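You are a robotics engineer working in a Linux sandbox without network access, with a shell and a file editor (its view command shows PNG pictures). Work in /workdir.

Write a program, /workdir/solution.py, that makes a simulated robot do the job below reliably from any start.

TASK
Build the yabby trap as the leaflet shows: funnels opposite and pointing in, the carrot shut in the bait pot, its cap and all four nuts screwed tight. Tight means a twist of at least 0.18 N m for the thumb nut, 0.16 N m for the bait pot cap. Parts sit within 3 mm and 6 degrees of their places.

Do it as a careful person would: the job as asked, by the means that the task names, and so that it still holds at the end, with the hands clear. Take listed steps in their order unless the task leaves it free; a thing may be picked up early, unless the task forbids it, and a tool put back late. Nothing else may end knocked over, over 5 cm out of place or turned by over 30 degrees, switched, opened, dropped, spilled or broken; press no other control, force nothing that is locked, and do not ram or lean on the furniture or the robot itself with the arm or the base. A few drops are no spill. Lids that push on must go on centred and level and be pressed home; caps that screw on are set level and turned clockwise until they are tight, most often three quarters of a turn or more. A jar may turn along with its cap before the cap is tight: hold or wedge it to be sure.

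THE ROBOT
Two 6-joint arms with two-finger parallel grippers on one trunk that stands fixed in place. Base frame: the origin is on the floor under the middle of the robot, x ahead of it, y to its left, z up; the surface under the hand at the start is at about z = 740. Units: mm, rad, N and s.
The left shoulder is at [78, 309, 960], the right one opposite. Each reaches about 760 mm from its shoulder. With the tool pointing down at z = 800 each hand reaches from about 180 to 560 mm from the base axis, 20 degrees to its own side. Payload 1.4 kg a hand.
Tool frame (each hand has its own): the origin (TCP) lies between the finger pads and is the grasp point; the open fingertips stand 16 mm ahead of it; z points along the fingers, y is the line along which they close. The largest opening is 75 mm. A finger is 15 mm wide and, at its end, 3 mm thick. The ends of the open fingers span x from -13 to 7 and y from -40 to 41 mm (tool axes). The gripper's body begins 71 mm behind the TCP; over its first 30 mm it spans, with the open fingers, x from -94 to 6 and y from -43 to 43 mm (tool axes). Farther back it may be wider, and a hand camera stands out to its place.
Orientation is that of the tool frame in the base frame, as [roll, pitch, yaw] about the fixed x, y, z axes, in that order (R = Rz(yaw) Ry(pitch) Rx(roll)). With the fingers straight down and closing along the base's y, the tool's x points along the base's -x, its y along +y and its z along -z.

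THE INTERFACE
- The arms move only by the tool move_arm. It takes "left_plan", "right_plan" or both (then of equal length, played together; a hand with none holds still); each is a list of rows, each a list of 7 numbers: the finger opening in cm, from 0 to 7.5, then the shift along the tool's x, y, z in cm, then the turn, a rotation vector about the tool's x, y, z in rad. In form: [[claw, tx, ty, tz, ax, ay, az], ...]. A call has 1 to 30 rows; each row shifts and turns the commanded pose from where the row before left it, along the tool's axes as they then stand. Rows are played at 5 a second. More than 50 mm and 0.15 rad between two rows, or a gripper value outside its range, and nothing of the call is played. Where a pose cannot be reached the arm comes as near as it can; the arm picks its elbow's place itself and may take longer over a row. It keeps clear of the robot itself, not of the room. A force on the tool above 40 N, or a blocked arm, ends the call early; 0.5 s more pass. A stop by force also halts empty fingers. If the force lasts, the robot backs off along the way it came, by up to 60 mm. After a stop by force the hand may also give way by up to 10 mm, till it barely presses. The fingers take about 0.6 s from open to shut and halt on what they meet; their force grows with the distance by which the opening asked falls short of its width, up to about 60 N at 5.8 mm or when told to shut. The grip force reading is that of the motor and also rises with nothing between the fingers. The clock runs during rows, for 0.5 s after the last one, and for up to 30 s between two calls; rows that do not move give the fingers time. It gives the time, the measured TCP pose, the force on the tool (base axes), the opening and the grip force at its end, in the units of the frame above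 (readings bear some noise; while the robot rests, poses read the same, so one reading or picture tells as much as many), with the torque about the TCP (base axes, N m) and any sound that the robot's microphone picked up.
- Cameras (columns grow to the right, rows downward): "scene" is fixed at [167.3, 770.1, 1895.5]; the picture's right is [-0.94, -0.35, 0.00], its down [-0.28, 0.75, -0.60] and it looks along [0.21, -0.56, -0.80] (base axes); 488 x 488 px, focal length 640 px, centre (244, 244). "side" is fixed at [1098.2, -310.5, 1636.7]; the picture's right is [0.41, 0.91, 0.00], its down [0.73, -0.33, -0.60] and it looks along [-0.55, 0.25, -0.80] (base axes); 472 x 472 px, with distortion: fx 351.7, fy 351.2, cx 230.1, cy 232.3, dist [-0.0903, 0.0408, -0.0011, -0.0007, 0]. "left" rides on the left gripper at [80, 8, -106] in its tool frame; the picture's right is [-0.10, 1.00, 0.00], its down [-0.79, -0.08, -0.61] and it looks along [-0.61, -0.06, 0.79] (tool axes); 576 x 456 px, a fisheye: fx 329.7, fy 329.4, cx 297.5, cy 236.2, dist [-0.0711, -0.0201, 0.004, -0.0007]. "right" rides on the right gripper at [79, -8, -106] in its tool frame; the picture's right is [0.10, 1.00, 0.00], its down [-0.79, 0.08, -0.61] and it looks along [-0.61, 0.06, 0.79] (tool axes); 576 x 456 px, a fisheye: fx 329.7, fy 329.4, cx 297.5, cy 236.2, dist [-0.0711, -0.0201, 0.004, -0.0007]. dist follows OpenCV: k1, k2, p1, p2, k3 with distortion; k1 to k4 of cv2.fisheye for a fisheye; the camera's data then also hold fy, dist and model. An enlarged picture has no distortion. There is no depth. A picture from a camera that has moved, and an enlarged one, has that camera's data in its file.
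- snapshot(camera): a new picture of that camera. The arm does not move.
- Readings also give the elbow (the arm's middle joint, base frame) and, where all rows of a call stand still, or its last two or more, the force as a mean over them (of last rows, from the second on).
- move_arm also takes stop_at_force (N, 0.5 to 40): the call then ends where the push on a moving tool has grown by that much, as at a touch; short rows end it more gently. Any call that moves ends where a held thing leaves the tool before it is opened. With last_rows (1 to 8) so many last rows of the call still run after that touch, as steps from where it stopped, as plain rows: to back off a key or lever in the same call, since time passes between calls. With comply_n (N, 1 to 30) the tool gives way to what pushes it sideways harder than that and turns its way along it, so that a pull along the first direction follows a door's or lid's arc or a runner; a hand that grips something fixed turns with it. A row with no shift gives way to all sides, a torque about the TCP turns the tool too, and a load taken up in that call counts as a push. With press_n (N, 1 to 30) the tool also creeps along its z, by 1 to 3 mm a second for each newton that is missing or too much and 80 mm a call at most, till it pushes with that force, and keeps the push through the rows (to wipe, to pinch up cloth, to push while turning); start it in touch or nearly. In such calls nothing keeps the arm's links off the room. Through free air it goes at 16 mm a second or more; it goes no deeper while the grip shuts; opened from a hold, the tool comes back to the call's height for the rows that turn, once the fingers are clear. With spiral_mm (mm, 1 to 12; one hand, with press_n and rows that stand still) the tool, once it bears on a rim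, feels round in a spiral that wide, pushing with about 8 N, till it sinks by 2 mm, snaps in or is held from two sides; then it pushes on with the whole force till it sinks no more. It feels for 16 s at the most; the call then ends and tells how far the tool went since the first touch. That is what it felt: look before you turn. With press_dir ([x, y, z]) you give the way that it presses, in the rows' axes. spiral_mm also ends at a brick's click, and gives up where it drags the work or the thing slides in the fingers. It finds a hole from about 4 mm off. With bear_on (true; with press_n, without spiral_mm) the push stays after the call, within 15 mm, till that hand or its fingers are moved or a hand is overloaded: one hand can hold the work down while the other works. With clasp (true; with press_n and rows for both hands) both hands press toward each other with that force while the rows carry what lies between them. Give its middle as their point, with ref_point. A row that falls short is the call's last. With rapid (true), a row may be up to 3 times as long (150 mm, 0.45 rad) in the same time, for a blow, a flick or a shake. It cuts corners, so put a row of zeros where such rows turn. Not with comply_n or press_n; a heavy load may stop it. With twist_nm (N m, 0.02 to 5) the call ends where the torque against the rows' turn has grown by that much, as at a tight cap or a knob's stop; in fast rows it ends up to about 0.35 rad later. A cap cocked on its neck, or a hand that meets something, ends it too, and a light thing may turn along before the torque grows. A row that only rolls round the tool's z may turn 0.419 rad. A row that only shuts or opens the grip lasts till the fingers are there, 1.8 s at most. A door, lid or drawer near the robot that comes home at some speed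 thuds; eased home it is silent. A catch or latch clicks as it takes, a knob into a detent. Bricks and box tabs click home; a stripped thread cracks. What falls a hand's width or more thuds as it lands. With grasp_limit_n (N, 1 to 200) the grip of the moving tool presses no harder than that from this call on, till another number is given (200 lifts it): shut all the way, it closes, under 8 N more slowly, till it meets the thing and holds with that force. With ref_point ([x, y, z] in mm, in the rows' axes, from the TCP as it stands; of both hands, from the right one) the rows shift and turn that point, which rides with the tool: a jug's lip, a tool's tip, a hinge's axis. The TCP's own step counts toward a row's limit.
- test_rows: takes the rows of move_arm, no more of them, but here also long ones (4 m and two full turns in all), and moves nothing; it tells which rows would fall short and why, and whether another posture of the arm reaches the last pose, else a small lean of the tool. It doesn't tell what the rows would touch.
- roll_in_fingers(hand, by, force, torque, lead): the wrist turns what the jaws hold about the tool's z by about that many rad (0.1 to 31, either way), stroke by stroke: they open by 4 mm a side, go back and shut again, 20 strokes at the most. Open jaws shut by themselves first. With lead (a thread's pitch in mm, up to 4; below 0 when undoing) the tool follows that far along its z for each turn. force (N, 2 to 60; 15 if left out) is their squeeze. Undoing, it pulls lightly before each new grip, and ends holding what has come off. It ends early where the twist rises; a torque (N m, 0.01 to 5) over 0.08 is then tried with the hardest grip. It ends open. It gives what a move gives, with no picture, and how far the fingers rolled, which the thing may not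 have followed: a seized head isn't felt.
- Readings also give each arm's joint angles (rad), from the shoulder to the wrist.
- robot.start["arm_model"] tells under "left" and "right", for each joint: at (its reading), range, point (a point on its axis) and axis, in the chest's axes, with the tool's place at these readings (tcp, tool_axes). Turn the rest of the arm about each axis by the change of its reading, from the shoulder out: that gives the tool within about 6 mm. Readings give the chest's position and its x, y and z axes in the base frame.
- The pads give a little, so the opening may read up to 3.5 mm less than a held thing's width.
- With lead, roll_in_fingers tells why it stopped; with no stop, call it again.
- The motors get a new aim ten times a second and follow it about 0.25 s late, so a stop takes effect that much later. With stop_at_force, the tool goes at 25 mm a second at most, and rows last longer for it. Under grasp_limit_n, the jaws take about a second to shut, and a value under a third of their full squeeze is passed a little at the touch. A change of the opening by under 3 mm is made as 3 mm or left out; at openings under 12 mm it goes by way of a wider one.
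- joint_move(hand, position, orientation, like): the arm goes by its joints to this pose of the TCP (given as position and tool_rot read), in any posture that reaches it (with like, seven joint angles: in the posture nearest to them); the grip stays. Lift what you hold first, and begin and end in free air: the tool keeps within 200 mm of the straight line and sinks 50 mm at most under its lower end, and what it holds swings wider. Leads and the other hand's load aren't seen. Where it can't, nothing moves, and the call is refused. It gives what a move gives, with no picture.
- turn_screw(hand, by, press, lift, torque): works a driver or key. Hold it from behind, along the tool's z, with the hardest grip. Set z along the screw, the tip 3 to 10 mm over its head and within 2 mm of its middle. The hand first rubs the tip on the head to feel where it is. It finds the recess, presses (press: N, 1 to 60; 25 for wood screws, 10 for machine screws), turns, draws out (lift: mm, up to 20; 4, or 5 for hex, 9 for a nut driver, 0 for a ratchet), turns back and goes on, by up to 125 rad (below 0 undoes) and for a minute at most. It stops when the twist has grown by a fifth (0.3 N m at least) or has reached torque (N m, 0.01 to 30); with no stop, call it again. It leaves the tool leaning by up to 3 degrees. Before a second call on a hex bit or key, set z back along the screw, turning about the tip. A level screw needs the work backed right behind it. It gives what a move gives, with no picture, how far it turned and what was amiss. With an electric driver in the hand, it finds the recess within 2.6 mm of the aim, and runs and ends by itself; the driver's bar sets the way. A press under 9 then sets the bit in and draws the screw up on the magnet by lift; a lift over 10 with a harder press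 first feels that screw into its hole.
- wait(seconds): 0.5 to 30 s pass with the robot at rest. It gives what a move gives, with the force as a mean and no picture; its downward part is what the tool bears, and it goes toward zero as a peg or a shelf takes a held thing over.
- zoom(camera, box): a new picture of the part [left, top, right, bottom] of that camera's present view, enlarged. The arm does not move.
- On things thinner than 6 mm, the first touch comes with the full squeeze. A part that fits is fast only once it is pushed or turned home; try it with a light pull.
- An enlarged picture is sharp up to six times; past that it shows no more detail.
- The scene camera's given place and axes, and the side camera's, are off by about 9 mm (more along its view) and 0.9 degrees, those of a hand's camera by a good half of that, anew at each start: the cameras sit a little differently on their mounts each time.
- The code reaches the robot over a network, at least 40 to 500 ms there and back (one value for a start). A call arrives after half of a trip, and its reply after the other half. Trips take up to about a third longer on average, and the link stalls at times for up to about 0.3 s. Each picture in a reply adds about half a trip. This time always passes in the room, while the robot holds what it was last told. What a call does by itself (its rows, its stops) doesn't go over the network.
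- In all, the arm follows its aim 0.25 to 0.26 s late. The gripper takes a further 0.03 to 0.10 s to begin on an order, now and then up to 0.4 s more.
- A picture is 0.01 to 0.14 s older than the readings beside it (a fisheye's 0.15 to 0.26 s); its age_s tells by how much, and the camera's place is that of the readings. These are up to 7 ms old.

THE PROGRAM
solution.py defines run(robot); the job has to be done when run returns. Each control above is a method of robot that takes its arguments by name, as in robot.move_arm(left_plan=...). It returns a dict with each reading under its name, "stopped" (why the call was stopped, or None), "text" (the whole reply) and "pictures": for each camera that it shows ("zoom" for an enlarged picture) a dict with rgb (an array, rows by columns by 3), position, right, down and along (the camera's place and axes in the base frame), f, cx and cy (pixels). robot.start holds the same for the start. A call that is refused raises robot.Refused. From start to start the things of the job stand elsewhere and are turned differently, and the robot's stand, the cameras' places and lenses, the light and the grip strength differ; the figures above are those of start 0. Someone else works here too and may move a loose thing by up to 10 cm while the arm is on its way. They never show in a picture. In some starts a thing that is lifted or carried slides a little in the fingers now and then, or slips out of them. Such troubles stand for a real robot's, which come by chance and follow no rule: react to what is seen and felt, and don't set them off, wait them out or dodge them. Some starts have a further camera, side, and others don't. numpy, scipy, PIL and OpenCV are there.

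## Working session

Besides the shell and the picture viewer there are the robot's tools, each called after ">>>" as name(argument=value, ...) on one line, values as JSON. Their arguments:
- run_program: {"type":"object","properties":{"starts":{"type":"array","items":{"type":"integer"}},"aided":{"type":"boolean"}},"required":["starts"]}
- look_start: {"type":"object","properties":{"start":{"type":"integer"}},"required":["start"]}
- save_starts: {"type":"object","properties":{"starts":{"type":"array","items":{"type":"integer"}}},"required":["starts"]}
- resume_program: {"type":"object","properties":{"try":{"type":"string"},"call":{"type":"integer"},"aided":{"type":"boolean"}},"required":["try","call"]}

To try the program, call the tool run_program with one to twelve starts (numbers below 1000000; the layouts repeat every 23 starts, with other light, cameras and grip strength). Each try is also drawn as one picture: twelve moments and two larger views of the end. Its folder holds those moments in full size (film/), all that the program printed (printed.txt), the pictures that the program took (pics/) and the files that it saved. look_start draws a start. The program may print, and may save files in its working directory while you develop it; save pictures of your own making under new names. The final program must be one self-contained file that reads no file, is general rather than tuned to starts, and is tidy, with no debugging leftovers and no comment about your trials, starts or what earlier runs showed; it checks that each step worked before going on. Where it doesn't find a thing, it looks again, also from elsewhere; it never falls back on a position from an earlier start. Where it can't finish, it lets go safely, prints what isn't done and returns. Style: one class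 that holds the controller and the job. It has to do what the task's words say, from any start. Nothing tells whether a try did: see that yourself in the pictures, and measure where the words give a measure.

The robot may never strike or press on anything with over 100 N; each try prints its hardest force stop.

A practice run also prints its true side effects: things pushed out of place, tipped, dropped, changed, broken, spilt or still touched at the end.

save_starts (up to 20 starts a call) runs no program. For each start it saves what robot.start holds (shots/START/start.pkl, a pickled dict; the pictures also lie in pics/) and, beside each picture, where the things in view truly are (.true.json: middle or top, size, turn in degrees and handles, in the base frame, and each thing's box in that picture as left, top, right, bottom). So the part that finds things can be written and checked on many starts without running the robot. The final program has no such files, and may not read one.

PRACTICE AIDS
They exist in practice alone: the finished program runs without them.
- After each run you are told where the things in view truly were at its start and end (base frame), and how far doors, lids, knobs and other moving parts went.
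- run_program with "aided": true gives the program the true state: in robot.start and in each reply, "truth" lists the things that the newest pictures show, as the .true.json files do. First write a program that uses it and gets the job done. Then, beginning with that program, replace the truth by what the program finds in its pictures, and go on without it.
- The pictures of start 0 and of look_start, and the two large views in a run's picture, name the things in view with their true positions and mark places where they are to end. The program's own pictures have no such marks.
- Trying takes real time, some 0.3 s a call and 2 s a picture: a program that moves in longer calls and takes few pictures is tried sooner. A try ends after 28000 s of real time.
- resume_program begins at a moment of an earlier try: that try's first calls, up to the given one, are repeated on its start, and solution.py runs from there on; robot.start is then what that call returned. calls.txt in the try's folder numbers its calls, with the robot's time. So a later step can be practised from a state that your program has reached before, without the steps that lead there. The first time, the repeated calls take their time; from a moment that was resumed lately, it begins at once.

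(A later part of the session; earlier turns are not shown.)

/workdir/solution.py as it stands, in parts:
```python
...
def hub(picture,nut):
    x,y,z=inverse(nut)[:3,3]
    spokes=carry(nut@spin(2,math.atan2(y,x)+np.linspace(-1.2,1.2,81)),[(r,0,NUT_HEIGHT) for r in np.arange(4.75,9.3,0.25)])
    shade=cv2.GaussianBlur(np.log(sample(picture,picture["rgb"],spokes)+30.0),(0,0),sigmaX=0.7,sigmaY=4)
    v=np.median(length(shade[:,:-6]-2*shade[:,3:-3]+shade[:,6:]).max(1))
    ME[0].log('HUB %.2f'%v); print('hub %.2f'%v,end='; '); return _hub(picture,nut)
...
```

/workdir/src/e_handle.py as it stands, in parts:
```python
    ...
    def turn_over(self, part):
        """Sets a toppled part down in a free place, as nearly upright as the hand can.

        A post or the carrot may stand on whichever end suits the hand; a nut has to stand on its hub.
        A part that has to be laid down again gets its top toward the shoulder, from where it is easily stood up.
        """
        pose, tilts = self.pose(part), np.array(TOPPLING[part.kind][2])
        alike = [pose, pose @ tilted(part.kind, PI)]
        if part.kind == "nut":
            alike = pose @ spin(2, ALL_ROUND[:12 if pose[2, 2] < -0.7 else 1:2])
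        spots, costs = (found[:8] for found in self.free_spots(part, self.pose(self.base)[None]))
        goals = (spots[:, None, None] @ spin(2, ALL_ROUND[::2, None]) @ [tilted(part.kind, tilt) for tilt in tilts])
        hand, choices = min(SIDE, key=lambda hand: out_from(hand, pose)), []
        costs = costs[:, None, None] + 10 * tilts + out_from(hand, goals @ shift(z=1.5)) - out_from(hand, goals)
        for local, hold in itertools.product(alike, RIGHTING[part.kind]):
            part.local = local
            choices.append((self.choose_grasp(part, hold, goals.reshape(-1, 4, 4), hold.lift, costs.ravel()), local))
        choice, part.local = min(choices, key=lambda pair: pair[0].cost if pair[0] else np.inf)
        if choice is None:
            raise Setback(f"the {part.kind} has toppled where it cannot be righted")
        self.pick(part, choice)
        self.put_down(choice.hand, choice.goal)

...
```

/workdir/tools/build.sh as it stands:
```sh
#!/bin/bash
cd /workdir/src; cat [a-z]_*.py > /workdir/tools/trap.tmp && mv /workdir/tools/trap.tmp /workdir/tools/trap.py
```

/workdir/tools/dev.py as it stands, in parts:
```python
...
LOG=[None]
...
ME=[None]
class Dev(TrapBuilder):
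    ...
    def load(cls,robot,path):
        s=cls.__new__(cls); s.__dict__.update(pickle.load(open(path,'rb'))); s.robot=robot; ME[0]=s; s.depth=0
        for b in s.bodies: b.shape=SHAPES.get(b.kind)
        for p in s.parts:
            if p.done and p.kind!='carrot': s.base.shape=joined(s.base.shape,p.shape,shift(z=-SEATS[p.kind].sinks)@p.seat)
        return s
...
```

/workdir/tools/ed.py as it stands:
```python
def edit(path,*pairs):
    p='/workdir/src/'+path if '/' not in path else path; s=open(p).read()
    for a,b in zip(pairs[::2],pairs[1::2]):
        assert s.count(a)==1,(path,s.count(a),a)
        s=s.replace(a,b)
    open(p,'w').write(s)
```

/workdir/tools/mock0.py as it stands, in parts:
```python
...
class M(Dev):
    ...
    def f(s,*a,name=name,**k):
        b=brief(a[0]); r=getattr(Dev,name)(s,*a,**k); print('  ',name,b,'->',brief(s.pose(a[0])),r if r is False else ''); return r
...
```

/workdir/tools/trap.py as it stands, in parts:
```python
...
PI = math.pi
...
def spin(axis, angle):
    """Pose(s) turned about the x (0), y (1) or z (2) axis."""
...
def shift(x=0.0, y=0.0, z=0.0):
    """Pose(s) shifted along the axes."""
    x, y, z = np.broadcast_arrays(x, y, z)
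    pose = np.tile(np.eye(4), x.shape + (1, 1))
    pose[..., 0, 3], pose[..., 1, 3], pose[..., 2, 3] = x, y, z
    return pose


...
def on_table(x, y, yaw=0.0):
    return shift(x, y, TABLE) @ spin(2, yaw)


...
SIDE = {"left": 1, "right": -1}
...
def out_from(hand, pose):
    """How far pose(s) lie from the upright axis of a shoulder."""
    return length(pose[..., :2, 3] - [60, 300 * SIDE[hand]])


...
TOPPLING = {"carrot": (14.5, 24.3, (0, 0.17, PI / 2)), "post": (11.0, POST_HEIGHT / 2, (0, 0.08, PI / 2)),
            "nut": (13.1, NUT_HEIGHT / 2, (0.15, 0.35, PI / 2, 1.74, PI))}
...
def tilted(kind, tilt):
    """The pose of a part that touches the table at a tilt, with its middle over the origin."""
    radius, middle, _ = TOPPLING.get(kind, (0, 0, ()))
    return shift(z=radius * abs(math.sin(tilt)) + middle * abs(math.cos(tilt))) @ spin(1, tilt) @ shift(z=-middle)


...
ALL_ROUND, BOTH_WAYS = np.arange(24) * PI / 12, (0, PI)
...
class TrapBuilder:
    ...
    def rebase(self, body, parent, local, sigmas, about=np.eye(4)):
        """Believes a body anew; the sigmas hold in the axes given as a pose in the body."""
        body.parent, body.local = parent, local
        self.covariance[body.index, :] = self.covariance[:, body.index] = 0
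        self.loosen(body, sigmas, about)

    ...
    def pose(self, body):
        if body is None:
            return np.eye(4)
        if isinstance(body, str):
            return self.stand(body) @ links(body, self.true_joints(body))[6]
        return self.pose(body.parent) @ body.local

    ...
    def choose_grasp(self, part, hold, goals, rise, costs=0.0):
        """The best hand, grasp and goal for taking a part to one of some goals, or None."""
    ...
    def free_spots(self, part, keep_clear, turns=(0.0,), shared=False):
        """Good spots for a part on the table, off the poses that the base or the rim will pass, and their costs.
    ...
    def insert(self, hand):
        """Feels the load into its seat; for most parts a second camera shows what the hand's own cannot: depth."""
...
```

```bash
cd /workdir; cat > /tmp/mn3.py <<'E'
import sys; sys.path.insert(0,'/workdir/tools')
from mock0 import *
n=19; os.chdir('/tmp/mockn%d'%n); LOG[0]=None
s=pickle.load(open('/tmp/mockn%d.pkl'%n,'rb')); ME[0]=s; nuts=[p for p in s.parts if p.kind=='nut']; nut=nuts[0]
for p in nuts[1:]: p.local=on_table(700,-600)
print('          ',' '.join('%4d'%a for a in np.degrees(ALL_ROUND[::2]).round()))
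for x,y in ((280,-400),(305,-402),(325,-442),(340,-300),(380,-420),(440,-260),(500,-400),(560,-200)):
    out=[]; b=math.atan2(y+300,x-60)
    for yaw in ALL_ROUND[::2]:
        s.rebase(nut,None,on_table(x,y,yaw+b)@tilted('nut',PI/2),np.ones(6)*1e-3)
        spots,c=(f[:8] for f in s.free_spots(nut,s.pose(s.base)[None]))
        goals=(spots[:,None,None]@spin(2,ALL_ROUND[::2,None])@[tilted('nut',t) for t in (.15,.35)]).reshape(-1,4,4)
        ch=[s.choose_grasp(nut,h,goals,35) for h in RIGHTING['nut']]; ch=[c for c in ch if c]; out.append('  - ' if not ch else '%4.1f'%min(c.cost for c in ch))
    print(x,y,'%3.0f'%out_from('right',s.pose(nut)),' '.join(out),flush=True)
E
python3 /tmp/mn3.py
```

```text
              0   30   60   90  120  150  180  210  240  270  300  330
280 -400 236  0.7  0.7  0.8  0.8  0.8   -    -    -   1.0  0.8  0.8  0.7
305 -402 260  0.7  0.7  0.8  0.8  0.8  1.4   -    -   0.8  0.8  0.8  0.7
325 -442 295  0.7  0.7  0.7  0.7  0.8  0.8   -    -   0.8  0.7  0.8  0.7
340 -300 275  0.7  0.7  0.8  0.8  0.9   -    -   1.7  0.8  0.8  0.8  0.7
380 -420 336  0.8  0.8  0.7  0.7  0.8  0.7  0.7  0.7  0.8  0.7  0.7  0.7
440 -260 377  1.5  1.0   -    -    -   0.7  0.7  0.7  0.8  0.7  0.7  1.0
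500 -400 446   -    -    -   0.7  0.8  0.7  0.7  0.7  0.8  0.7   -    - 
560 -200 505   -    -    -   2.3   -   0.9  0.6  0.7  0.7  2.3   -    - 
```

```bash
cd /workdir; cat > /tmp/e1.py <<'E'
import sys; sys.path.insert(0,'/workdir/tools')
from ed import edit
edit('e_handle.py','''        A post or the carrot may stand on whichever end suits the hand; a nut has to stand on its hub.
        A part that has to be laid down again gets its top toward the shoulder, from where it is easily stood up.
''','''        A post or the carrot may stand on whichever end suits the hand; a nut has to stand on its hub.
        If it has to go on its edge first, it faces across the line to the shoulder, from where it is easily stood up.
''','''        pose, tilts = self.pose(part), np.array(TOPPLING[part.kind][2])
        alike = [pose, pose @ tilted(part.kind, PI)]
        if part.kind == "nut":
            alike = pose @ spin(2, ALL_ROUND[:12 if pose[2, 2] < -0.7 else 1:2])
''','''        pose, tilts, choices = self.pose(part), np.array(TOPPLING[part.kind][2]), []
''','''        hand, choices = min(SIDE, key=lambda hand: out_from(hand, pose)), []
        costs = costs[:, None, None] + 10 * tilts + out_from(hand, goals @ shift(z=1.5)) - out_from(hand, goals)
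''','''        alike, costs = [pose, pose @ tilted(part.kind, PI)], costs[:, None, None] + 10 * tilts + 0 * goals[..., 0, 0]
        if part.kind == "nut":
            alike = pose @ spin(2, ALL_ROUND[:12 if pose[2, 2] < -0.7 else 1:2])
            outs = [np.min([out_from(hand, goals @ shift(z=z)) for hand in SIDE], 0) for z in (0, 1.5)]
            costs += np.abs(outs[1] - outs[0])
''')
E
python3 /tmp/e1.py; tools/build.sh; sed -n '/def turn_over/,/def plan_haul/p' src/e_handle.py;  (python3 /tmp/mn2.py 5 15 > /tmp/o5.txt 2>&1 &) ; python3 /tmp/mn2.py 19 15 > /tmp/o19.txt 2>&1; sleep 20; cat /tmp/o5.txt /tmp/o19.txt
```

```text
    def turn_over(self, part):
        """Sets a toppled part down in a free place, as nearly upright as the hand can.

        A post or the carrot may stand on whichever end suits the hand; a nut has to stand on its hub.
        If it has to go on its edge first, it faces across the line to the shoulder, from where it is easily stood up.
        """
        pose, tilts, choices = self.pose(part), np.array(TOPPLING[part.kind][2]), []
        spots, costs = (found[:8] for found in self.free_spots(part, self.pose(self.base)[None]))
        goals = (spots[:, None, None] @ spin(2, ALL_ROUND[::2, None]) @ [tilted(part.kind, tilt) for tilt in tilts])
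        alike, costs = [pose, pose @ tilted(part.kind, PI)], costs[:, None, None] + 10 * tilts + 0 * goals[..., 0, 0]
        if part.kind == "nut":
            alike = pose @ spin(2, ALL_ROUND[:12 if pose[2, 2] < -0.7 else 1:2])
            outs = [np.min([out_from(hand, goals @ shift(z=z)) for hand in SIDE], 0) for z in (0, 1.5)]
            costs += np.abs(outs[1] - outs[0])
        for local, hold in itertools.product(alike, RIGHTING[part.kind]):
            part.local = local
            choices.append((self.choose_grasp(part, hold, goals.reshape(-1, 4, 4), hold.lift, costs.ravel()), local))
        choice, part.local = min(choices, key=lambda pair: pair[0].cost if pair[0] else np.inf)
        if choice is None:
            raise Setback(f"the {part.kind} has toppled where it cannot be righted")
        self.pick(part, choice)
        self.put_down(choice.hand, choice.goal)

    def plan_haul(self, part, goals, costs):
495,-11 gap 30 tilt 0 yaw 6 [] - - - - cpu 5
324,-448 gap 102 tilt 90 yaw -42 ['319,-440 t0'] 1.9 1.5 0.9 1.4 cpu 1
474,-88 gap 9 tilt 180 yaw 66 ['439,-240 t180', '460,-268 t90', '439,-241 t0'] 1.9 1.5 0.9 1.4 cpu 16
441,-417 gap 61 tilt 0 yaw 69 [] 1.9 1.5 1.0 1.4 cpu 0
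362,-159 gap 19 tilt 90 yaw -7 ['440,-233 t90', '440,-240 t0'] 1.9 1.5 0.9 1.4 cpu 3
546,-295 gap 122 tilt 180 yaw -35 ['443,-247 t90', '439,-246 t90', '439,-246 t90', '439,-246 t90'] - - - - cpu 6
276,-174 gap 34 tilt 0 yaw -87 [] 2.7 2.6 2.5 2.6 cpu 5
392,-159 gap 19 tilt 90 yaw -142 ['282,-394 t90', '299,-420 t0'] 2.0 1.5 1.0 1.4 cpu 2
489,65 gap 24 tilt 180 yaw -45 ['299,259 t180', '299,260 t180', '302,268 t90', '298,254 t90'] - - - - cpu 21
463,-281 gap 59 tilt 0 yaw 117 [] 1.9 1.5 1.0 1.4 cpu 0
244,-172 gap 32 tilt 90 yaw -8 ['300,-459 t0'] 1.9 1.5 1.0 1.4 cpu 2
504,-468 gap 139 tilt 180 yaw 20 ['354,-526 t90', '359,-520 t0'] 1.9 1.5 1.0 1.4 cpu 5
476,74 gap 11 tilt 0 yaw -74 [] 7.7 7.4 7.8 - cpu 5
245,-470 gap 162 tilt 90 yaw -91 ['279,-499 t0'] 1.9 1.5 1.0 1.4 cpu 1
480,-2 gap 15 tilt 180 yaw -6 ['439,-239 t180', '439,-240 t180', '443,-247 t90', '442,-245 t90'] - - - - cpu 21
487,-167 gap 36 tilt 0 yaw -68 [] 2.9 1.3 1.0 1.3 cpu 1
532,58 gap 49 tilt 90 yaw -23 ['316,244 t90', '317,234 t90', '319,240 t0'] 1.4 1.0 1.5 2.1 cpu 5
486,-167 gap 35 tilt 180 yaw -14 ['442,-248 t90', '441,-245 t90', '441,-245 t90', '441,-245 t90'] - - - - cpu 9
544,-266 gap 149 tilt 0 yaw 53 [] 1.8 1.5 1.4 1.4 cpu 0
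394,-157 gap 11 tilt 90 yaw 3 ['277,-405 t90', '279,-397 t0'] 1.9 1.5 0.9 1.5 cpu 3
242,-182 gap 35 tilt 180 yaw -145 ['279,-399 t180', '279,-391 t90', '279,-399 t0'] 1.9 1.5 0.9 1.5 cpu 12
473,-149 gap 14 tilt 0 yaw -19 [] 4.5 1.3 1.0 1.3 cpu 2
331,-191 gap 4 tilt 90 yaw 6 ['440,-246 t90', '440,-246 t90', '440,-246 t90', '440,-246 t90'] - - - - cpu 4
490,24 gap 25 tilt 180 yaw 167 ['359,240 t180', '361,248 t90', '341,246 t90', '341,246 t90'] - - - - cpu 16
495,-302 gap 104 tilt 0 yaw 19 [] 1.8 1.5 1.0 1.4 cpu 0
497,53 gap 32 tilt 90 yaw 135 [] SETBACK the nut has toppled where it cannot be righted cpu 1
324,-366 gap 48 tilt 180 yaw -144 ['296,-407 t90', '299,-400 t0'] 1.9 1.5 0.9 1.4 cpu 5
477,-83 gap 12 tilt 0 yaw 149 [] - 7.7 7.4 7.7 cpu 5
310,-458 gap 139 tilt 90 yaw 42 ['299,-460 t0'] 1.9 1.5 0.9 1.4 cpu 1
352,-167 gap 21 tilt 180 yaw -122 ['439,-239 t180', '439,-248 t90', '439,-246 t90', '439,-246 t90'] - - - - cpu 15
```

```bash
cd /workdir; cat > /tmp/e1.py <<'E'
import sys; sys.path.insert(0,'/workdir/tools')
from ed import edit
edit('e_handle.py','''        If it has to go on its edge first, it faces across the line to the shoulder, from where it is easily stood up.
        """
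        pose, tilts, choices = self.pose(part), np.array(TOPPLING[part.kind][2]), []
''','''        What can only be laid down again is laid across the way it lay, for the next try.
        """
        pose, tilts, choices = self.pose(part), np.array(TOPPLING[part.kind][2]), []
        alike = [pose, pose @ tilted(part.kind, PI)]
        if part.kind == "nut":
            alike = pose @ spin(2, ALL_ROUND[:12 if pose[2, 2] < -0.7 else 1:2])
''','''        alike, costs = [pose, pose @ tilted(part.kind, PI)], costs[:, None, None] + 10 * tilts + 0 * goals[..., 0, 0]
        if part.kind == "nut":
            alike = pose @ spin(2, ALL_ROUND[:12 if pose[2, 2] < -0.7 else 1:2])
            outs = [np.min([out_from(hand, goals @ shift(z=z)) for hand in SIDE], 0) for z in (0, 1.5)]
            costs += np.abs(outs[1] - outs[0])
''','''        costs = costs[:, None, None] + 10 * tilts + np.abs(goals[..., :2, 2] @ pose[:2, 2])
''')
E
python3 /tmp/e1.py; tools/build.sh;  (python3 /tmp/mn2.py 5 15 > /tmp/o5.txt 2>&1 &) ; python3 /tmp/mn2.py 19 15 > /tmp/o19.txt 2>&1; sleep 20; cat /tmp/o5.txt /tmp/o19.txt | grep -v "tilt 0"
```

```text
324,-448 gap 102 tilt 90 yaw -42 ['319,-440 t0'] 1.9 1.5 0.9 1.4 cpu 1
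474,-88 gap 9 tilt 180 yaw 66 ['439,-240 t180', '444,-246 t90', '444,-236 t90', '440,-240 t0'] 1.9 1.5 0.9 1.4 cpu 17
362,-159 gap 19 tilt 90 yaw -7 ['440,-233 t90', '440,-240 t0'] 1.9 1.5 0.9 1.4 cpu 3
546,-295 gap 122 tilt 180 yaw -35 ['443,-247 t90', '445,-237 t90', '440,-240 t0'] 1.9 1.5 0.9 1.4 cpu 6
392,-159 gap 19 tilt 90 yaw -142 ['436,-235 t90', '439,-240 t0'] 1.9 1.5 0.9 1.4 cpu 3
489,65 gap 24 tilt 180 yaw -45 ['299,259 t180', '299,260 t180', '297,268 t90', '293,258 t90'] - - - - cpu 22
244,-172 gap 32 tilt 90 yaw -8 ['300,-459 t0'] 1.9 1.5 1.0 1.4 cpu 2
504,-468 gap 139 tilt 180 yaw 20 ['391,-458 t90', '399,-458 t0'] 1.9 1.5 0.9 1.4 cpu 5
245,-470 gap 162 tilt 90 yaw -91 ['279,-519 t0'] 1.9 1.5 0.9 1.4 cpu 1
480,-2 gap 15 tilt 180 yaw -6 ['431,-239 t90', '438,-241 t0'] 1.9 1.5 0.9 1.4 cpu 14
532,58 gap 49 tilt 90 yaw -23 ['316,244 t90', '315,236 t90', '359,260 t0'] 1.4 0.9 1.5 2.0 cpu 4
486,-167 gap 35 tilt 180 yaw -14 ['434,-246 t90', '418,-398 t0'] 1.8 1.5 0.9 1.4 cpu 7
394,-157 gap 11 tilt 90 yaw 3 ['280,-406 t90', '280,-399 t0'] 1.9 1.5 0.9 1.5 cpu 3
242,-182 gap 35 tilt 180 yaw -145 ['279,-399 t180', '279,-391 t90', '299,-420 t0'] 1.9 1.5 0.9 1.4 cpu 12
331,-191 gap 4 tilt 90 yaw 6 ['440,-246 t90', '446,-239 t90', '440,-240 t0'] 1.8 1.5 0.9 1.4 cpu 4
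490,24 gap 25 tilt 180 yaw 167 ['359,240 t180', '357,248 t90', '354,258 t90', '359,262 t0'] 1.4 1.0 1.5 2.0 cpu 17
497,53 gap 32 tilt 90 yaw 135 [] SETBACK the nut has toppled where it cannot be righted cpu 1
324,-366 gap 48 tilt 180 yaw -144 ['304,-406 t90', '321,-398 t0'] 1.9 1.5 0.9 1.4 cpu 5
310,-458 gap 139 tilt 90 yaw 42 ['319,-479 t0'] 1.8 1.5 0.9 1.4 cpu 1
352,-167 gap 21 tilt 180 yaw -122 ['439,-239 t180', '432,-243 t90', '437,-239 t0'] 1.8 1.5 0.9 1.4 cpu 15
```

```bash
cd /workdir; cat tools/mockall.sh; tools/mockall.sh > /tmp/mockall3.out 2>&1; cat /tmp/mockall3.out | cut -c1-170; echo; cat /tmp/mockall2.out | cut -c1-170; awk 'length>120' tools/trap.py | head; python3 -m pyflakes tools/trap.py 2>&1 | head
```

```text
#!/bin/bash
cd /workdir; tools/build.sh; export OMP_NUM_THREADS=1 OPENBLAS_NUM_THREADS=1
python3 tools/mock0.py 0 1 2 3 4 5 6 7 8 9 10 > /tmp/ma.txt 2>&1 &  python3 tools/mock0.py 11 12 13 14 15 16 17 18 19 20 21 22 > /tmp/mb.txt 2>&1; wait
cat /tmp/ma.txt /tmp/mb.txt | uniq | grep -v "hand_over funnel.*P(200 30\|trap is built\|draw_rim" | sed 's/ 740 y/ y/; s/ t0)//; s/set_aside//; s/ -> P(/>/; s/calls.*//' | tr -s ' \n' ' ' | sed 's/LAYOUT/\n/g'

 0 nut@361,4>320 220 y-110 haul base@588,-44>325 -18 y0 
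 1 cap@382,-145>360 -300 y-89 nut@329,-18>300 280 y94 nut@318,119>280 380 y136 haul base@571,102>315 36 y-0 
 2 nut@368,-115>380 -400 y61 haul base@610,52>325 6 y0 
 3 nut@320,-119>320 -240 y-8 nut@314,-5>320 -360 y-151 nut@506,-56>420 -400 y171 haul base@423,211>325 0 y-0 cap@650,-304>440 -280 y-18 
 4 nut@343,-131>300 -280 y-52 haul base@606,-49>310 -30 y0 post@670,317>420 420 y-65 post@419,419>280 200 y-111 nut@478,-237>380 -360 y-131 haul rim@771,-362>631 -342 y-1
 5 nut@354,-55>420 -240 y-68 nut@420,-136>400 -340 y-9 haul base@602,49>325 -0 y0 
 6 nut@334,-155>300 -240 y-25 nut@417,-84>420 -220 y80 haul base@583,15>325 -0 y0 
 7 nut@420,-177>420 -220 y1 nut@379,56>300 260 y-157 haul base@573,49>325 6 y-0 
 8 cap@329,-63>280 -420 y38 nut@405,-93>420 -220 y-32 haul base@570,112>325 0 y-0 
 9 rim@594,-134>560 -300 y92 nut@277,-70>280 -420 y70 nut@338,207>280 400 y92 nut@361,-115>260 -240 y-95 haul base@500,213>325 0 y-0 
 10 carrot@289,-198>300 -260 y-28 nut@365,7>300 240 y-44 haul base@573,-42>325 -6 y0 
 11 cap@456,-192>420 -320 y14 nut@436,88>280 300 y17 nut@406,-118>300 -420 y74 nut@370,-7>280 -220 y-161 haul base@638,105>325 0 y0 
 12 nut@334,70>300 260 y180 nut@382,-42>320 -320 y-102 haul base@595,47>330 18 y-2 
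 13 nut@455,-197>420 -260 y160 haul base@625,-40>325 -18 y0 nut@608,-228>360 -360 y-115 nut@529,-419>400 -460 y90 haul rim@787,-336>627 -336 y-175 
 14 carrot@462,-173>440 -260 y79 nut@330,79>280 240 y-112 nut@330,-112>320 -240 y32 haul base@598,34>325 0 y-0 
 15 nut@372,76>280 240 y-34 nut@333,3>300 -260 y1 haul base@577,19>325 0 y0 
 16 cap@370,-159>360 -260 y-85 nut@334,80>300 260 y33 nut@418,-22>440 -360 y-22 haul base@623,-22>325 -0 y0 
 17 nut@396,50>340 260 y177 nut@442,-32>440 -240 y144 haul base@623,7>325 -0 y0 
 18 nut@382,121>300 260 y114 nut@469,-167>440 -220 y135 haul base@574,14>325 -0 y0 
 19 cap@497,-134>400 -240 y7 haul base@301,7>325 -6 y-0 nut@543,-369>360 -300 y-62 haul rim@767,-253>607 -253 y-5 
 20 nut@351,115>320 260 y-77 nut@374,-53>300 -260 y-100 haul base@571,62>325 0 y0 
 21 cap@410,-21>300 280 y115 nut@380,-143>280 -240 y-170 nut@300,-89>280 -400 y-40 haul base@620,104>325 6 y-0 
 22 rim@592,165>700 180 y-25 carrot@391,-82>480 -220 y47 nut@279,213>40 660 y-33 nut@273,121>560 -300 y26 nut@476,44>560 -140 y5 nut@247,161>360 660 y-178 haul base@411,4


 0 nut@361,4>320 220 y-110 haul base@588,-44>325 -18 y0 
 1 cap@382,-145>360 -300 y-89 nut@329,-18>300 280 y94 nut@318,119>280 380 y136 haul base@571,102>315 36 y-0 
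 2 nut@368,-115>380 -400 y61 haul base@610,52>325 6 y0 
 3 nut@320,-119>320 -240 y-8 nut@314,-5>320 -360 y-151 nut@506,-56>420 -400 y171 haul base@423,211>325 0 y-0 cap@650,-304>440 -280 y-18 
 4 nut@343,-131>300 -280 y-52 haul base@606,-49>310 -30 y0 post@670,317>420 420 y-65 post@419,419>280 200 y-111 nut@478,-237>380 -360 y-131 haul rim@771,-362>631 -342 y-1
 5 nut@354,-55>420 -240 y-68 nut@420,-136>400 -340 y-9 haul base@602,49>325 -0 y0 
 6 nut@334,-155>300 -240 y-25 nut@417,-84>420 -220 y80 haul base@583,15>325 -0 y0 
 7 nut@420,-177>420 -220 y1 nut@379,56>300 260 y-157 haul base@573,49>325 6 y-0 
 8 cap@329,-63>280 -420 y38 nut@405,-93>420 -220 y-32 haul base@570,112>325 0 y-0 
 9 rim@594,-134>560 -300 y92 nut@277,-70>280 -420 y70 nut@338,207>280 400 y92 nut@361,-115>260 -240 y-95 haul base@500,213>325 0 y-0 
 10 carrot@289,-198>300 -260 y-28 nut@365,7>300 240 y-44 haul base@573,-42>325 -6 y0 
 11 cap@456,-192>420 -320 y14 nut@436,88>280 300 y17 nut@406,-118>300 -420 y74 nut@370,-7>280 -220 y-161 haul base@638,105>325 0 y0 
 12 nut@334,70>300 260 y180 nut@382,-42>320 -320 y-102 haul base@595,47>330 18 y-2 
 13 nut@455,-197>420 -260 y160 haul base@625,-40>325 -18 y0 nut@608,-228>360 -360 y-115 nut@529,-419>400 -460 y90 haul rim@787,-336>627 -336 y-175 
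 14 carrot@462,-173>440 -260 y79 nut@330,79>280 240 y-112 nut@330,-112>320 -240 y32 haul base@598,34>325 0 y-0 
 15 nut@372,76>280 240 y-34 nut@333,3>300 -260 y1 haul base@577,19>325 0 y0 
 16 cap@370,-159>360 -260 y-85 nut@334,80>300 260 y33 nut@418,-22>440 -360 y-22 haul base@623,-22>325 -0 y0 
 17 nut@396,50>340 260 y177 nut@442,-32>440 -240 y144 haul base@623,7>325 -0 y0 
 18 nut@382,121>300 260 y114 nut@469,-167>440 -220 y135 haul base@574,14>325 -0 y0 
 19 cap@497,-134>400 -240 y7 haul base@301,7>325 -6 y-0 nut@543,-369>360 -300 y-62 haul rim@767,-253>607 -253 y-5 
 20 nut@351,115>320 260 y-77 nut@374,-53>300 -260 y-100 haul base@571,62>325 0 y0 
 21 cap@410,-21>300 280 y115 nut@380,-143>280 -240 y-170 nut@300,-89>280 -400 y-40 haul base@620,104>325 6 y-0 
 22 rim@592,165>700 180 y-25 carrot@391,-82>480 -220 y47 nut@279,213>40 660 y-33 nut@273,121>560 -300 y26 nut@476,44>560 -140 y5 nut@247,161>360 660 y-178 haul base@411,4
python3.13: No module named pyflakes
```

```bash
cd /workdir; cat src/f_fit.py src/g_job.py
```

```text
    # -------------------------------------------------------------- fitting parts

    def misses(self, part, goal):
        """How far the leading points of a part are from their places at a goal."""
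        return carry(self.pose(part), part.shape.leading) - carry(goal, part.shape.leading)

    def seat_at(self, part, height):
        """The pose of a part over its seat, at a height above the table."""
        return self.pose(self.base) @ shift(z=height - part.seat[2, 3]) @ part.seat

    def over_seat(self, part, within):
        return part.seat is not None and length(self.misses(part, self.seat_at(part, 0))[:, :2]).max() < within

    def put_in_seat(self, part):
        self.rebase(part, self.base, part.seat, [0.004, 0.004, 0.004, 0.5, 0.5, 3])
        self.loosen(self.base, NUDGE)

    def light_push(self, hand, point):
        """The force that lets a point of the tool sink clearly when nothing bears it."""
        turning = self.giving(hand, self.arms[hand].joints, (0, 0, 1), point)
        return np.clip(11 / (turning ** 2 @ STIFFNESS), 2, 5)

    def wiggle(self, hand, goal, radius, swing=0.0, harder=0.0, turn=0.0, **options):
        """Circles, swings or turns the load about a pose while pressing it straight down; gives its misses."""
        part, time = self.arms[hand].load, np.linspace(0, 1, 29)[1:] if radius else np.ones(1)
        size = np.minimum(1, np.minimum(4 * time, 3 * (1 - time)))
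        across, along = size * np.cos(6 * PI * time), size * np.sin(6 * PI * time)
        sunk = min(self.misses(part, goal)[:, 2].mean(), 0)
        yaws = swing * size * np.sin(10 * PI * time) + turn * time
        poses = shift(radius * across, radius * along, sunk) @ goal @ spin(2, yaws)
        path, point = self.reach(hand, self.holding_at(hand, poses))[0], part.local[:3, 3]
        forces = (self.light_push(hand, point) + harder) * np.c_[-along / 4, across / 4, -np.ones(len(time))]
        self.follow(hand, path, free=False, push=self.giving(hand, path, forces, point), **options)
        return self.misses(part, goal)

    def is_caught(self, hand):
        """Tells whether something keeps the load from being moved to and fro."""
        part, tool, places = self.arms[hand].load, self.tool(hand), []
        for aside in (5, -5):
            self.slide(hand, tool @ shift(0, aside), step=6, free=False)
            places.append(self.pose(part)[:2, 3])
        return length(places[1] - places[0]) < 4.5

    def tap_in(self, hand, goal):
        """Sets the load down again and again, each time where its way in most likely is; tells whether it sank in."""
        part, lead, tops = self.arms[hand].load, np.zeros(2), [-1.0]
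        places = np.mgrid[-5:5.1:0.5, -5:5.1:0.5].reshape(2, -1).T
        chances = (1 + (length(places) / 3) ** 2) ** -2

        def catches(offsets):
            return np.exp(-(length(offsets) / 1.3) ** 4)

        for tap in range(12):
            top, target = np.median(tops), places[(catches(places[:, None] - places) @ chances).argmax()]
            aim, lifted = shift(*target + lead) @ goal, shift(*self.misses(part, goal)[0, :2], top + 4) @ goal
            hop = np.vstack([[lifted], shift(z=top + np.array([4.5, 4.5, 2.5, 0.5, -1])) @ aim])
            self.follow(hand, self.reach(hand, self.holding_at(hand, hop))[0], rest=0, free=False)
            self.wiggle(hand, aim, 0)
            miss = self.misses(part, goal)[0]
            if top - 4 < miss[2] and (miss[2] < top - 0.7 or not tap):
                self.wiggle(hand, shift(*miss[:2]) @ goal, 2)
            depth = self.misses(part, goal)[0, 2]
            if (not tap or depth < top - 2) and self.is_caught(hand) if part.kind == "nut" else depth < top - 3.5:
                return True
            tops.append(depth)
            lead = np.clip(lead + (target - miss[:2]) / 2, -3, 3)
            chances *= 1 - 0.9 * catches(places - miss[:2])
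        return False

    def rock_in(self, hand, goal):
        """Rocks a wide load on its seat until all its leading points sink in."""
        part = self.arms[hand].load
        self.slide(hand, self.holding_at(hand, shift(z=-2) @ goal), step=4, free=False)
        for radius in (0, 2, 3.5, 5):
            if self.wiggle(hand, goal, radius, 0.7 * radius / length(part.shape.leading).max())[:, 2].max() < -4.5:
                break

    def thread_on(self, hand, goal):
        """Gives the cap its first turn; tells whether it then stands a light pull, and else turns it back."""
        part = self.arms[hand].load
        turn, point = np.diff(self.sweep(hand, goal, THREADS["cap"].grasp))[0], part.local[:3, 3]
        self.make_way(hand, self.holding_at(hand, goal @ spin(2, np.linspace(0, turn, 9))))
        self.slide(hand, self.holding_at(hand, shift(z=-2) @ goal), step=4, free=False)
        self.wiggle(hand, goal, 1.5)
        self.grip(hand, 0.0, grasp_limit_n=25)
        self.wiggle(hand, goal, 1.0, turn=turn, twist_nm=0.25)
        path = [self.reach(hand, shift(z=1) @ self.tool(hand))[0]] * 2
        self.follow(hand, path, free=False, push=self.giving(hand, path, (0, 0, self.light_push(hand, point)), point))
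        if self.misses(part, goal)[0, 2] < 2:
            return True
        yaw = turn / 2 + wrap(heading(inverse(goal) @ self.pose(part)) - turn / 2)
        self.turn(hand, shift(z=8) @ goal, inverse(part.local), (yaw, 0))
        return False

    def aim_at(self, hand, goal, cameras):
        """Measures the load and what is built round its goal, in whole pictures and in close ones."""
        part, seen = self.arms[hand].load, False
        around = carry(goal, part.shape.leading)[:, None] + np.array(list(itertools.product((-20, 20), repeat=3)))
        for camera, points in itertools.product(cameras, [None, *around]):
            if points is None:
                picture = self.picture(camera)
                self.track(picture, self.base, NUDGE)
            else:
                picture = self.close_up(camera, points)
                self.measure(picture, self.base)
            if points is not None or part.kind not in ROUND:
                seen = seen and self.measure(picture, part) or self.see_load(picture, part)

    def has_entered(self, hand, cameras, depth):
        """Checks that all leading points of the load have sunk into their places by some depth."""
        part = self.arms[hand].load
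        self.aim_at(hand, self.seat_at(part, SEATS[part.kind].contact), cameras)
        miss = self.misses(part, self.seat_at(part, SEATS[part.kind].contact))
        return miss[:, 2].max() < -depth and length(miss[:, :2]).max() < 6

    def lower(self, hand, goal):
        """Lets a load that has found its way sink to its goal, in short steps so that it cannot bind hard."""
        part = self.arms[hand].load
        for _ in range(10):
            above = self.misses(part, goal)[:, 2].mean()
            step = shift(z=max(above - 25, 0)) @ goal
            path = self.reach(hand, self.holding_at(hand, between(shift(z=above) @ goal, step, 3)))[0]
            self.follow(hand, path, free=False, push=self.giving(hand, path, (0, 0, -1.5), part.local[:3, 3]))
            if above < 25:
                break
            if self.misses(part, step)[:, 2].mean() > 5:
                self.wiggle(hand, step, 1.5)

    def insert(self, hand):
        """Feels the load into its seat; for most parts a second camera shows what the hand's own cannot: depth."""
        part, witness = self.arms[hand].load, []
        contact, home = SEATS[part.kind].contact, part.seat[2, 3]
        above, *below = self.holding_at(hand, np.array([self.seat_at(part, z) for z in (contact + 25, contact, home)]))
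        self.go(hand, above, *below)
        if part.kind != "carrot":
            near = self.view(OTHER[hand], (part, self.base), self.seat_at(part, contact)[:3, 3], (200, 450), below)
            witness = [OTHER[hand] if near else "scene"]
        self.aim_at(hand, self.seat_at(part, contact + 12), witness or [hand])
        for _ in range(4):
            self.settle(hand, self.holding_at(hand, self.seat_at(part, contact + 11)), 3)
            self.aim_at(hand, self.seat_at(part, contact), witness + [hand])
            goal = self.seat_at(part, contact)
            if part.kind == "cap":
                entered = self.thread_on(hand, goal)
            elif len(part.shape.leading) > 1:
                self.rock_in(hand, goal)
                entered = self.has_entered(hand, witness, 4.5)
            else:
                entered = self.tap_in(hand, goal) and self.has_entered(hand, witness, 0)
            if entered and part.kind not in ("cap", "carrot"):
                entered = self.press_home(hand) < 3 or part.kind != "nut"
            if entered:
                break
            self.grip(hand, 0.0, grasp_limit_n=self.arms[hand].hold.squeeze)
            lift = 12 - self.misses(part, goal)[:, 2].min()
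            self.slide(hand, shift(z=lift) @ self.tool(hand), step=8, rest=0, free=False)
        else:
            raise Setback(f"the {part.kind} did not go in")
        if part.kind == "carrot":
            self.settle(hand, self.holding_at(hand, self.seat_at(part, home)), 3)
        self.leave_in_seat(hand)

    def press_home(self, hand):
        """Takes a load that has found its way down to its seat, and gives the height that is left.

        A post has to be turned into its square socket.
        """
        part = self.arms[hand].load
        goal, post = self.pose(self.base) @ part.seat, part.kind == "post"
        self.grip(hand, 0.0, grasp_limit_n=14)
        self.lower(hand, goal)
        for radius in (1.5, 3) if post else (0, 1.5, 3):
            height = self.wiggle(hand, goal, radius, 0.02 * radius * post, 2.0)[:, 2].max()
            if height < 2:
                break
        return height

    def press_again(self, part):
        """Takes hold of a part that stands too high and works it home."""
        goal = self.pose(self.base) @ part.seat
        choice = self.choose_grasp(part, HOLDS[part.kind], goal[None], 0)
        if choice is not None:
            hand = choice.hand
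            self.take(part, choice)
            self.slide(hand, self.holding_at(hand, shift(z=8 + self.misses(part, goal)[:, 2].max()) @ goal), step=4)
            self.aim_at(hand, self.pose(part), [hand])
            self.press_home(hand)
            self.leave_in_seat(hand)

    def leave_in_seat(self, hand):
        self.put_in_seat(self.arms[hand].load)
        self.release(hand)

    def turn(self, hand, axis, grasp, yaws, sink=0.0, step=0.12, **options):
        """Turns the tool about an upright axis from one yaw to another while it sinks."""
        parts = np.linspace(0, 1, int(abs(yaws[1] - yaws[0]) / step) + 2)[1:]
        poses = axis @ shift(z=-sink * parts) @ spin(2, yaws[0] + (yaws[1] - yaws[0]) * parts) @ grasp
        return self.follow(hand, self.reach(hand, poses)[0], free=False, **options)

    def sweep(self, hand, axis, grasp):
        """The first and last yaw of the longest clockwise turn that a hand can make about an upright axis."""
        yaws = np.arange(PI, -3 * PI, -0.05)
        good = np.r_[False, self.reach(hand, axis @ spin(2, yaws) @ grasp)[1] > 0.12, False]
        runs = np.flatnonzero(np.diff(good)).reshape(-1, 2) - [0, 1]
        return max(yaws[runs], default=np.zeros(2), key=lambda ends: ends[0] - ends[1])

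    def stands_twist(self, hand, torque):
        """Twists the gripped part clockwise by the wrist's spring; tells whether it stands a torque in N mm."""
        self.grip(hand, 0.0, grasp_limit_n=200)
        for _ in range(7):
            before = self.tool(hand)
            joints, margin = self.reach(hand, before @ spin(2, torque / STIFFNESS[5] + 0.02))
            if margin < 0.02 or self.follow(hand, [joints], free=False):
                break
            if twist(inverse(before) @ self.tool(hand))[2] < 0.02:
                return True
        return False

    def screw(self, part):
        """Turns a part on its thread, stroke by stroke, until it is tight."""
        thread, hold, grasp = THREADS[part.kind], HOLDS[part.kind], THREADS[part.kind].grasp
        sweeps = {side: self.sweep(side, self.pose(part), grasp) for side in SIDE}
        hand = max(SIDE, key=lambda side: np.ptp(sweeps[side]) - out_from(side, self.pose(part)) / 300
                   - length((self.tool(side) - self.pose(part))[:3, 3]) / 500)
        arm, (first, last) = self.arms[hand], sweeps[hand]
        if first - last < 1:
            raise Setback(f"the {part.kind} is out of reach for turning")
        arm.claw, arm.hold = hold.opening, hold
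        self.go(hand, *self.pose(part) @ shift(z=np.linspace(22, 0, 9)) @ spin(2, np.linspace(first, last, 9)) @ grasp)
        for stroke in range(24):
            self.get_in_step(hand)
            picture = self.picture(hand)
            self.track(picture, self.base, NUDGE)
            self.measure(picture, part)
            self.settle(hand, self.pose(part) @ spin(2, first) @ grasp, 2.5)
            self.grip(hand, 0.0, grasp_limit_n=25)
            if abs(arm.gap - hold.width) > 4:
                self.release(hand)
                raise Setback(f"the fingers missed the {part.kind}")
            held, wrist = inverse(self.pose(part)) @ self.tool(hand), arm.joints[5]
            yaw = first + wrap(heading(held @ DOWN) - first)
            off = carry(inverse(grasp) @ spin(2, -yaw) @ held, PAD)[0] - PAD[0]
            stopped = self.turn(hand, self.pose(part), grasp @ shift(off[0], 0, off[2]), (yaw, last),
                                thread.pitch * (yaw - last) / 2 / PI + 1.5, twist_nm=0.2)
            tight = "torque" in (stopped or "") and stroke > 0 and self.stands_twist(hand, thread.tight)
            part.local = part.local @ shift(z=-thread.pitch * abs(arm.joints[5] - wrist) / 2 / PI)
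            self.loosen(part, [0, 0, 0, 0, 0, 0.3 * thread.pitch])
            if tight:
                self.release(hand)
                return
            yaw = last + wrap(heading(inverse(self.pose(part)) @ self.tool(hand) @ DOWN) - last - 2) + 2
            self.grip(hand, hold.opening)
            self.turn(hand, self.pose(part) @ shift(z=3), grasp, (yaw, first), step=0.25, rapid=True)
        raise Setback(f"the {part.kind} does not get tight")

    def see_in_seat(self, hand, part):
        """Measures a part on the base; a post is sought anew, as it may have turned on its rod."""
        picture = self.picture(hand)
        if not self.track(picture, self.base, NUDGE):
            return False
        if part.kind == "carrot":
            return pot_is_filled(picture, self.relation(self.cameras[hand], self.base)[0])
        if part.kind != "post":
            return self.track(picture, part, STRAY)
        picture, trials = self.close_up(hand, self.outline(part)), []
        self.measure(picture, self.base)
        for turn in (-PI / 6, PI / 6, 0):
            self.rebase(part, self.base, part.seat @ shift(z=3) @ spin(2, turn), ON_ROD)
            trials.append((proof(self.match(picture, part), part.kind), turn))
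        merit, turn = max(trials)
        part.local = part.local @ spin(2, turn)
        return merit > 0.58 and self.measure(picture, part)

    def height_over_seat(self, part):
        """Measures how far a part stands over its last place; one that is not seen there is lost."""
        middle = self.outline(part).mean(0)
        hands = sorted(SIDE, key=lambda hand: length(self.tool(hand)[:3, 3] - middle), reverse="wall" in part.kind)
        height = None
        for attempt, hand in enumerate(hands * 3):
            if (attempt < 2 or self.view(hand, (part, self.base), middle, (170, 350))) and self.see_in_seat(hand, part):
                off = inverse(part.seat) @ part.local
                height = off[2, 3] + SEATS[part.kind].sinks
                if part.kind == "post" and abs(wrap(heading(off), PI / 2)) > 0.15:
                    height = max(height, SOCKET_DEPTH)
                if height < 2.5 or attempt > 1:
                    break
        if height is None:
            part.parent, part.local = None, self.pose(part)
            raise self.lose(part, "is not seen in its seat")
        if not self.over_seat(part, 10):
            self.rebase(part, None, self.pose(part), GRIPPED)
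            part.seat = None
            raise Setback(f"the {part.kind} lies beside its seat")
        return height

    # -------------------------------------------------------------- the steps of the leaflet

    def site_costs(self, sites, spare):
        """How badly poses of the base suit the work; infinite where they leave less than some mm to spare."""
        corners, funnels = sites[:, None] @ CORNERS, SEATS["funnel wall"]
        walls = shift(z=funnels.rise) @ sites[:, None] @ funnels.places[:, 0]
        front = corners[..., 0, 3].min(1)
        slack = np.min([UPRIGHT_REACH - np.min([out_from(hand, corners) for hand in SIDE], 0).max(1),
                        front - 180,
                        100 * self.reach("left", walls[:, :1] @ WALL_HOLD.grasps)[1].max(1) - 12,
                        100 * self.reach("right", walls[:, 1:] @ HOLDS["take wall"].grasps)[1].max(1) - 8], 0)
        overhang = np.maximum(-self.table_depth[cell_of(corners[..., :3, 3])].min(1), 0)
        costs = 12 / (slack.clip(0) + 2) + np.maximum(213 - front, 0) / 6 + overhang / 25
        return np.where((slack >= spare) & (overhang < 70 - spare), costs, np.inf)

    def place_base(self):
        """Draws the base to where an upright hand can turn every thread and the walls can be put in."""
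        x, y, yaw = np.mgrid[300:336:5, -72:73:6, -0.2:0.21:0.04].reshape(3, -1)
        sites = on_table(x, y, yaw)
        for spare, limit in ((0, 3), (0, 7), (-3, 12), (-6, 20)):
            if self.site_costs(self.pose(self.base)[None], spare)[0] < limit:
                return
            costs = self.site_costs(sites, 6) + np.abs(yaw)
            self.haul(self.base, HOLDS["base"], sites[np.isfinite(costs)], costs[np.isfinite(costs)])
        raise Setback("the base does not stay where it is needed")

    def draw_rim_nearer(self, rim):
        pose = self.pose(rim)
        x, y = np.mgrid[-260:-39:20, -100:101:20].reshape(2, -1)
        goals = shift(x, y) @ pose
        out = np.min([out_from(hand, goals) for hand in SIDE], 0)
        costs = np.hypot(x, 2 * y) / 200 + np.maximum(out - 560, 0) / 25
        costs += np.maximum(-self.table_depth[cell_of((goals[:, None] @ CORNERS)[..., :3, 3])].min(1), 0) / 10
        self.haul(rim, HOLDS["wire"], goals, costs)

    def fetch(self, kind):
        """Picks a part of a kind and gives it a free seat, such that the others can follow."""
        seating = SEATS[kind]
        parts = [part for part in self.parts if part.kind == kind]
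        places = [place for place in seating.places
                  if not any(part.done and length(part.seat[:3, 3] - place[0, :3, 3]) < 20 for part in parts)]
        parts = [part for part in parts if not part.done]
        hold = HOLDS["upright cap" if kind == "cap" else kind]
        for _ in range(3):
            self.recheck()
            base = self.pose(self.base)
            goals = base @ np.array(places)
            choices = [[self.choose_grasp(part, hold, goal, seating.rise) for goal in goals] for part in parts]
            costs = np.array([[choice.cost if choice else 99 for choice in row] for row in choices])
            row, column = min(zip(*linear_sum_assignment(costs)), key=lambda pair: costs[pair])
            part, choice = parts[row], choices[row][column]
            if choice is None and "wall" in kind:
                choice = self.choose_hand_over(part, goals[column], seating.rise)
            if choice is not None:
                break
            near = min(out_from(hand, self.pose(part)) for hand in SIDE) < UPRIGHT_REACH
            if kind == "rim":
                self.draw_rim_nearer(part)
            elif "wall" in kind or not self.set_aside(part, base[None], shared=near):
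                raise Setback(f"the {kind} is out of reach")
        else:
            raise Setback(f"the {kind} cannot be brought to its seat")
        self.pick(part, choice)
        part.seat = inverse(base) @ choice.goal
        if kind == "cap":
            grasp = THREADS[kind].grasp
            first = self.sweep(choice.hand, choice.goal, grasp)[0]
            part.seat = part.seat @ spin(2, first) @ grasp @ inverse(choice.grasp)
        return part

    def mount(self, kind):
        """Brings one more part of a kind home, or goes on with one that is under way."""
        under_way = [part for part in self.parts if part.kind == kind and part.seat is not None and not part.done]
        part = under_way[0] if under_way else self.fetch(kind)
        hand = self.holder(part)
        if hand and self.arms[hand].hold is HOLDS["give wall"]:
            self.hand_over(hand)
            hand = OTHER[hand]
        if hand:
            self.insert(hand)
        elif self.height_over_seat(part) > 3.5 and kind not in THREADS:
            self.press_again(part)
        if kind in THREADS:
            self.screw(part)
        height = self.height_over_seat(part)
        if height > 3.5:
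            raise Setback(f"the {kind} stands {height:.0f} mm too high")
        if kind != "carrot":
            self.base.shape = joined(self.base.shape, part.shape, shift(z=-SEATS[kind].sinks) @ part.seat)
        part.done = True

    def recover(self):
        """After a setback, frees the hands and looks for what is lost."""
        for hand, arm in self.arms.items():
            if arm.load is None:
                if arm.claw == 0:
                    self.grip(hand, arm.hold.opening, grasp_limit_n=200)
                away = self.tool(hand) @ shift(z=-BACK_OFF)
                if self.room_check(hand)(self.true_joints(hand)) < 20 and self.reach(hand, away)[1] > 0:
                    self.slide(hand, away)
            elif self.over_seat(arm.load, 40):
                clear = self.seat_at(arm.load, SEATS[arm.load.kind].contact + 25)
                self.grip(hand, 0.0, grasp_limit_n=arm.hold.squeeze)
                self.slide(hand, shift(z=max(-self.misses(arm.load, clear)[:, 2].mean(), 0)) @ self.tool(hand))
        self.search()
        for hand, arm in self.arms.items():
            if arm.load is not None and arm.load.seat is None:
                self.put_away(hand)

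    def persist(self, step, *arguments):
        """Takes a step, and takes it again after setbacks."""
        for attempt in range(8):
            try:
                if attempt:
                    self.recover()
                return step(*arguments)
            except Setback as setback:
                last = setback
                print(f"Setback: {setback}.")
        raise last

    def withdraw(self):
        """Leaves what the hands hold on the table and takes them out of the way."""
        for hand, arm in self.arms.items():
            try:
                if arm.load is not None:
                    self.put_away(hand)
                self.rest(hand)
            except Setback as setback:
                print(f"The {hand} hand is not clear: {setback}.")

    def build(self):
        try:
            self.persist(self.survey)
            self.persist(self.place_base)
            for kind in SEATS:
                while any(part.kind == kind and not part.done for part in self.parts):
                    self.persist(self.mount, kind)
            print("The trap is built.")
        except Setback as setback:
            left = [part.kind for part in self.parts if part.kind in SEATS and not part.done]
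            print(f"Stopped because {setback}. Not done: {', '.join(left)}.")
        self.withdraw()


def run(robot):
    TrapBuilder(robot).build()
```

```bash
cd /workdir; cat tools/full.py; cp tools/full.py solution.py; rm -rf /tmp/src_054; cp -r src /tmp/src_054; df -h /workdir | tail -1; du -sh runs
```

```text
import sys; sys.path.insert(0,'/workdir/tools')
from dev import *
def run(robot):
    s=Dev(robot); s.build(); print(s.ncall, 'calls', round(s.reply['time']), 's; cpu', round(time.process_time()))
/dev/vda        252G   23G   59G  28% /
21G	runs
```

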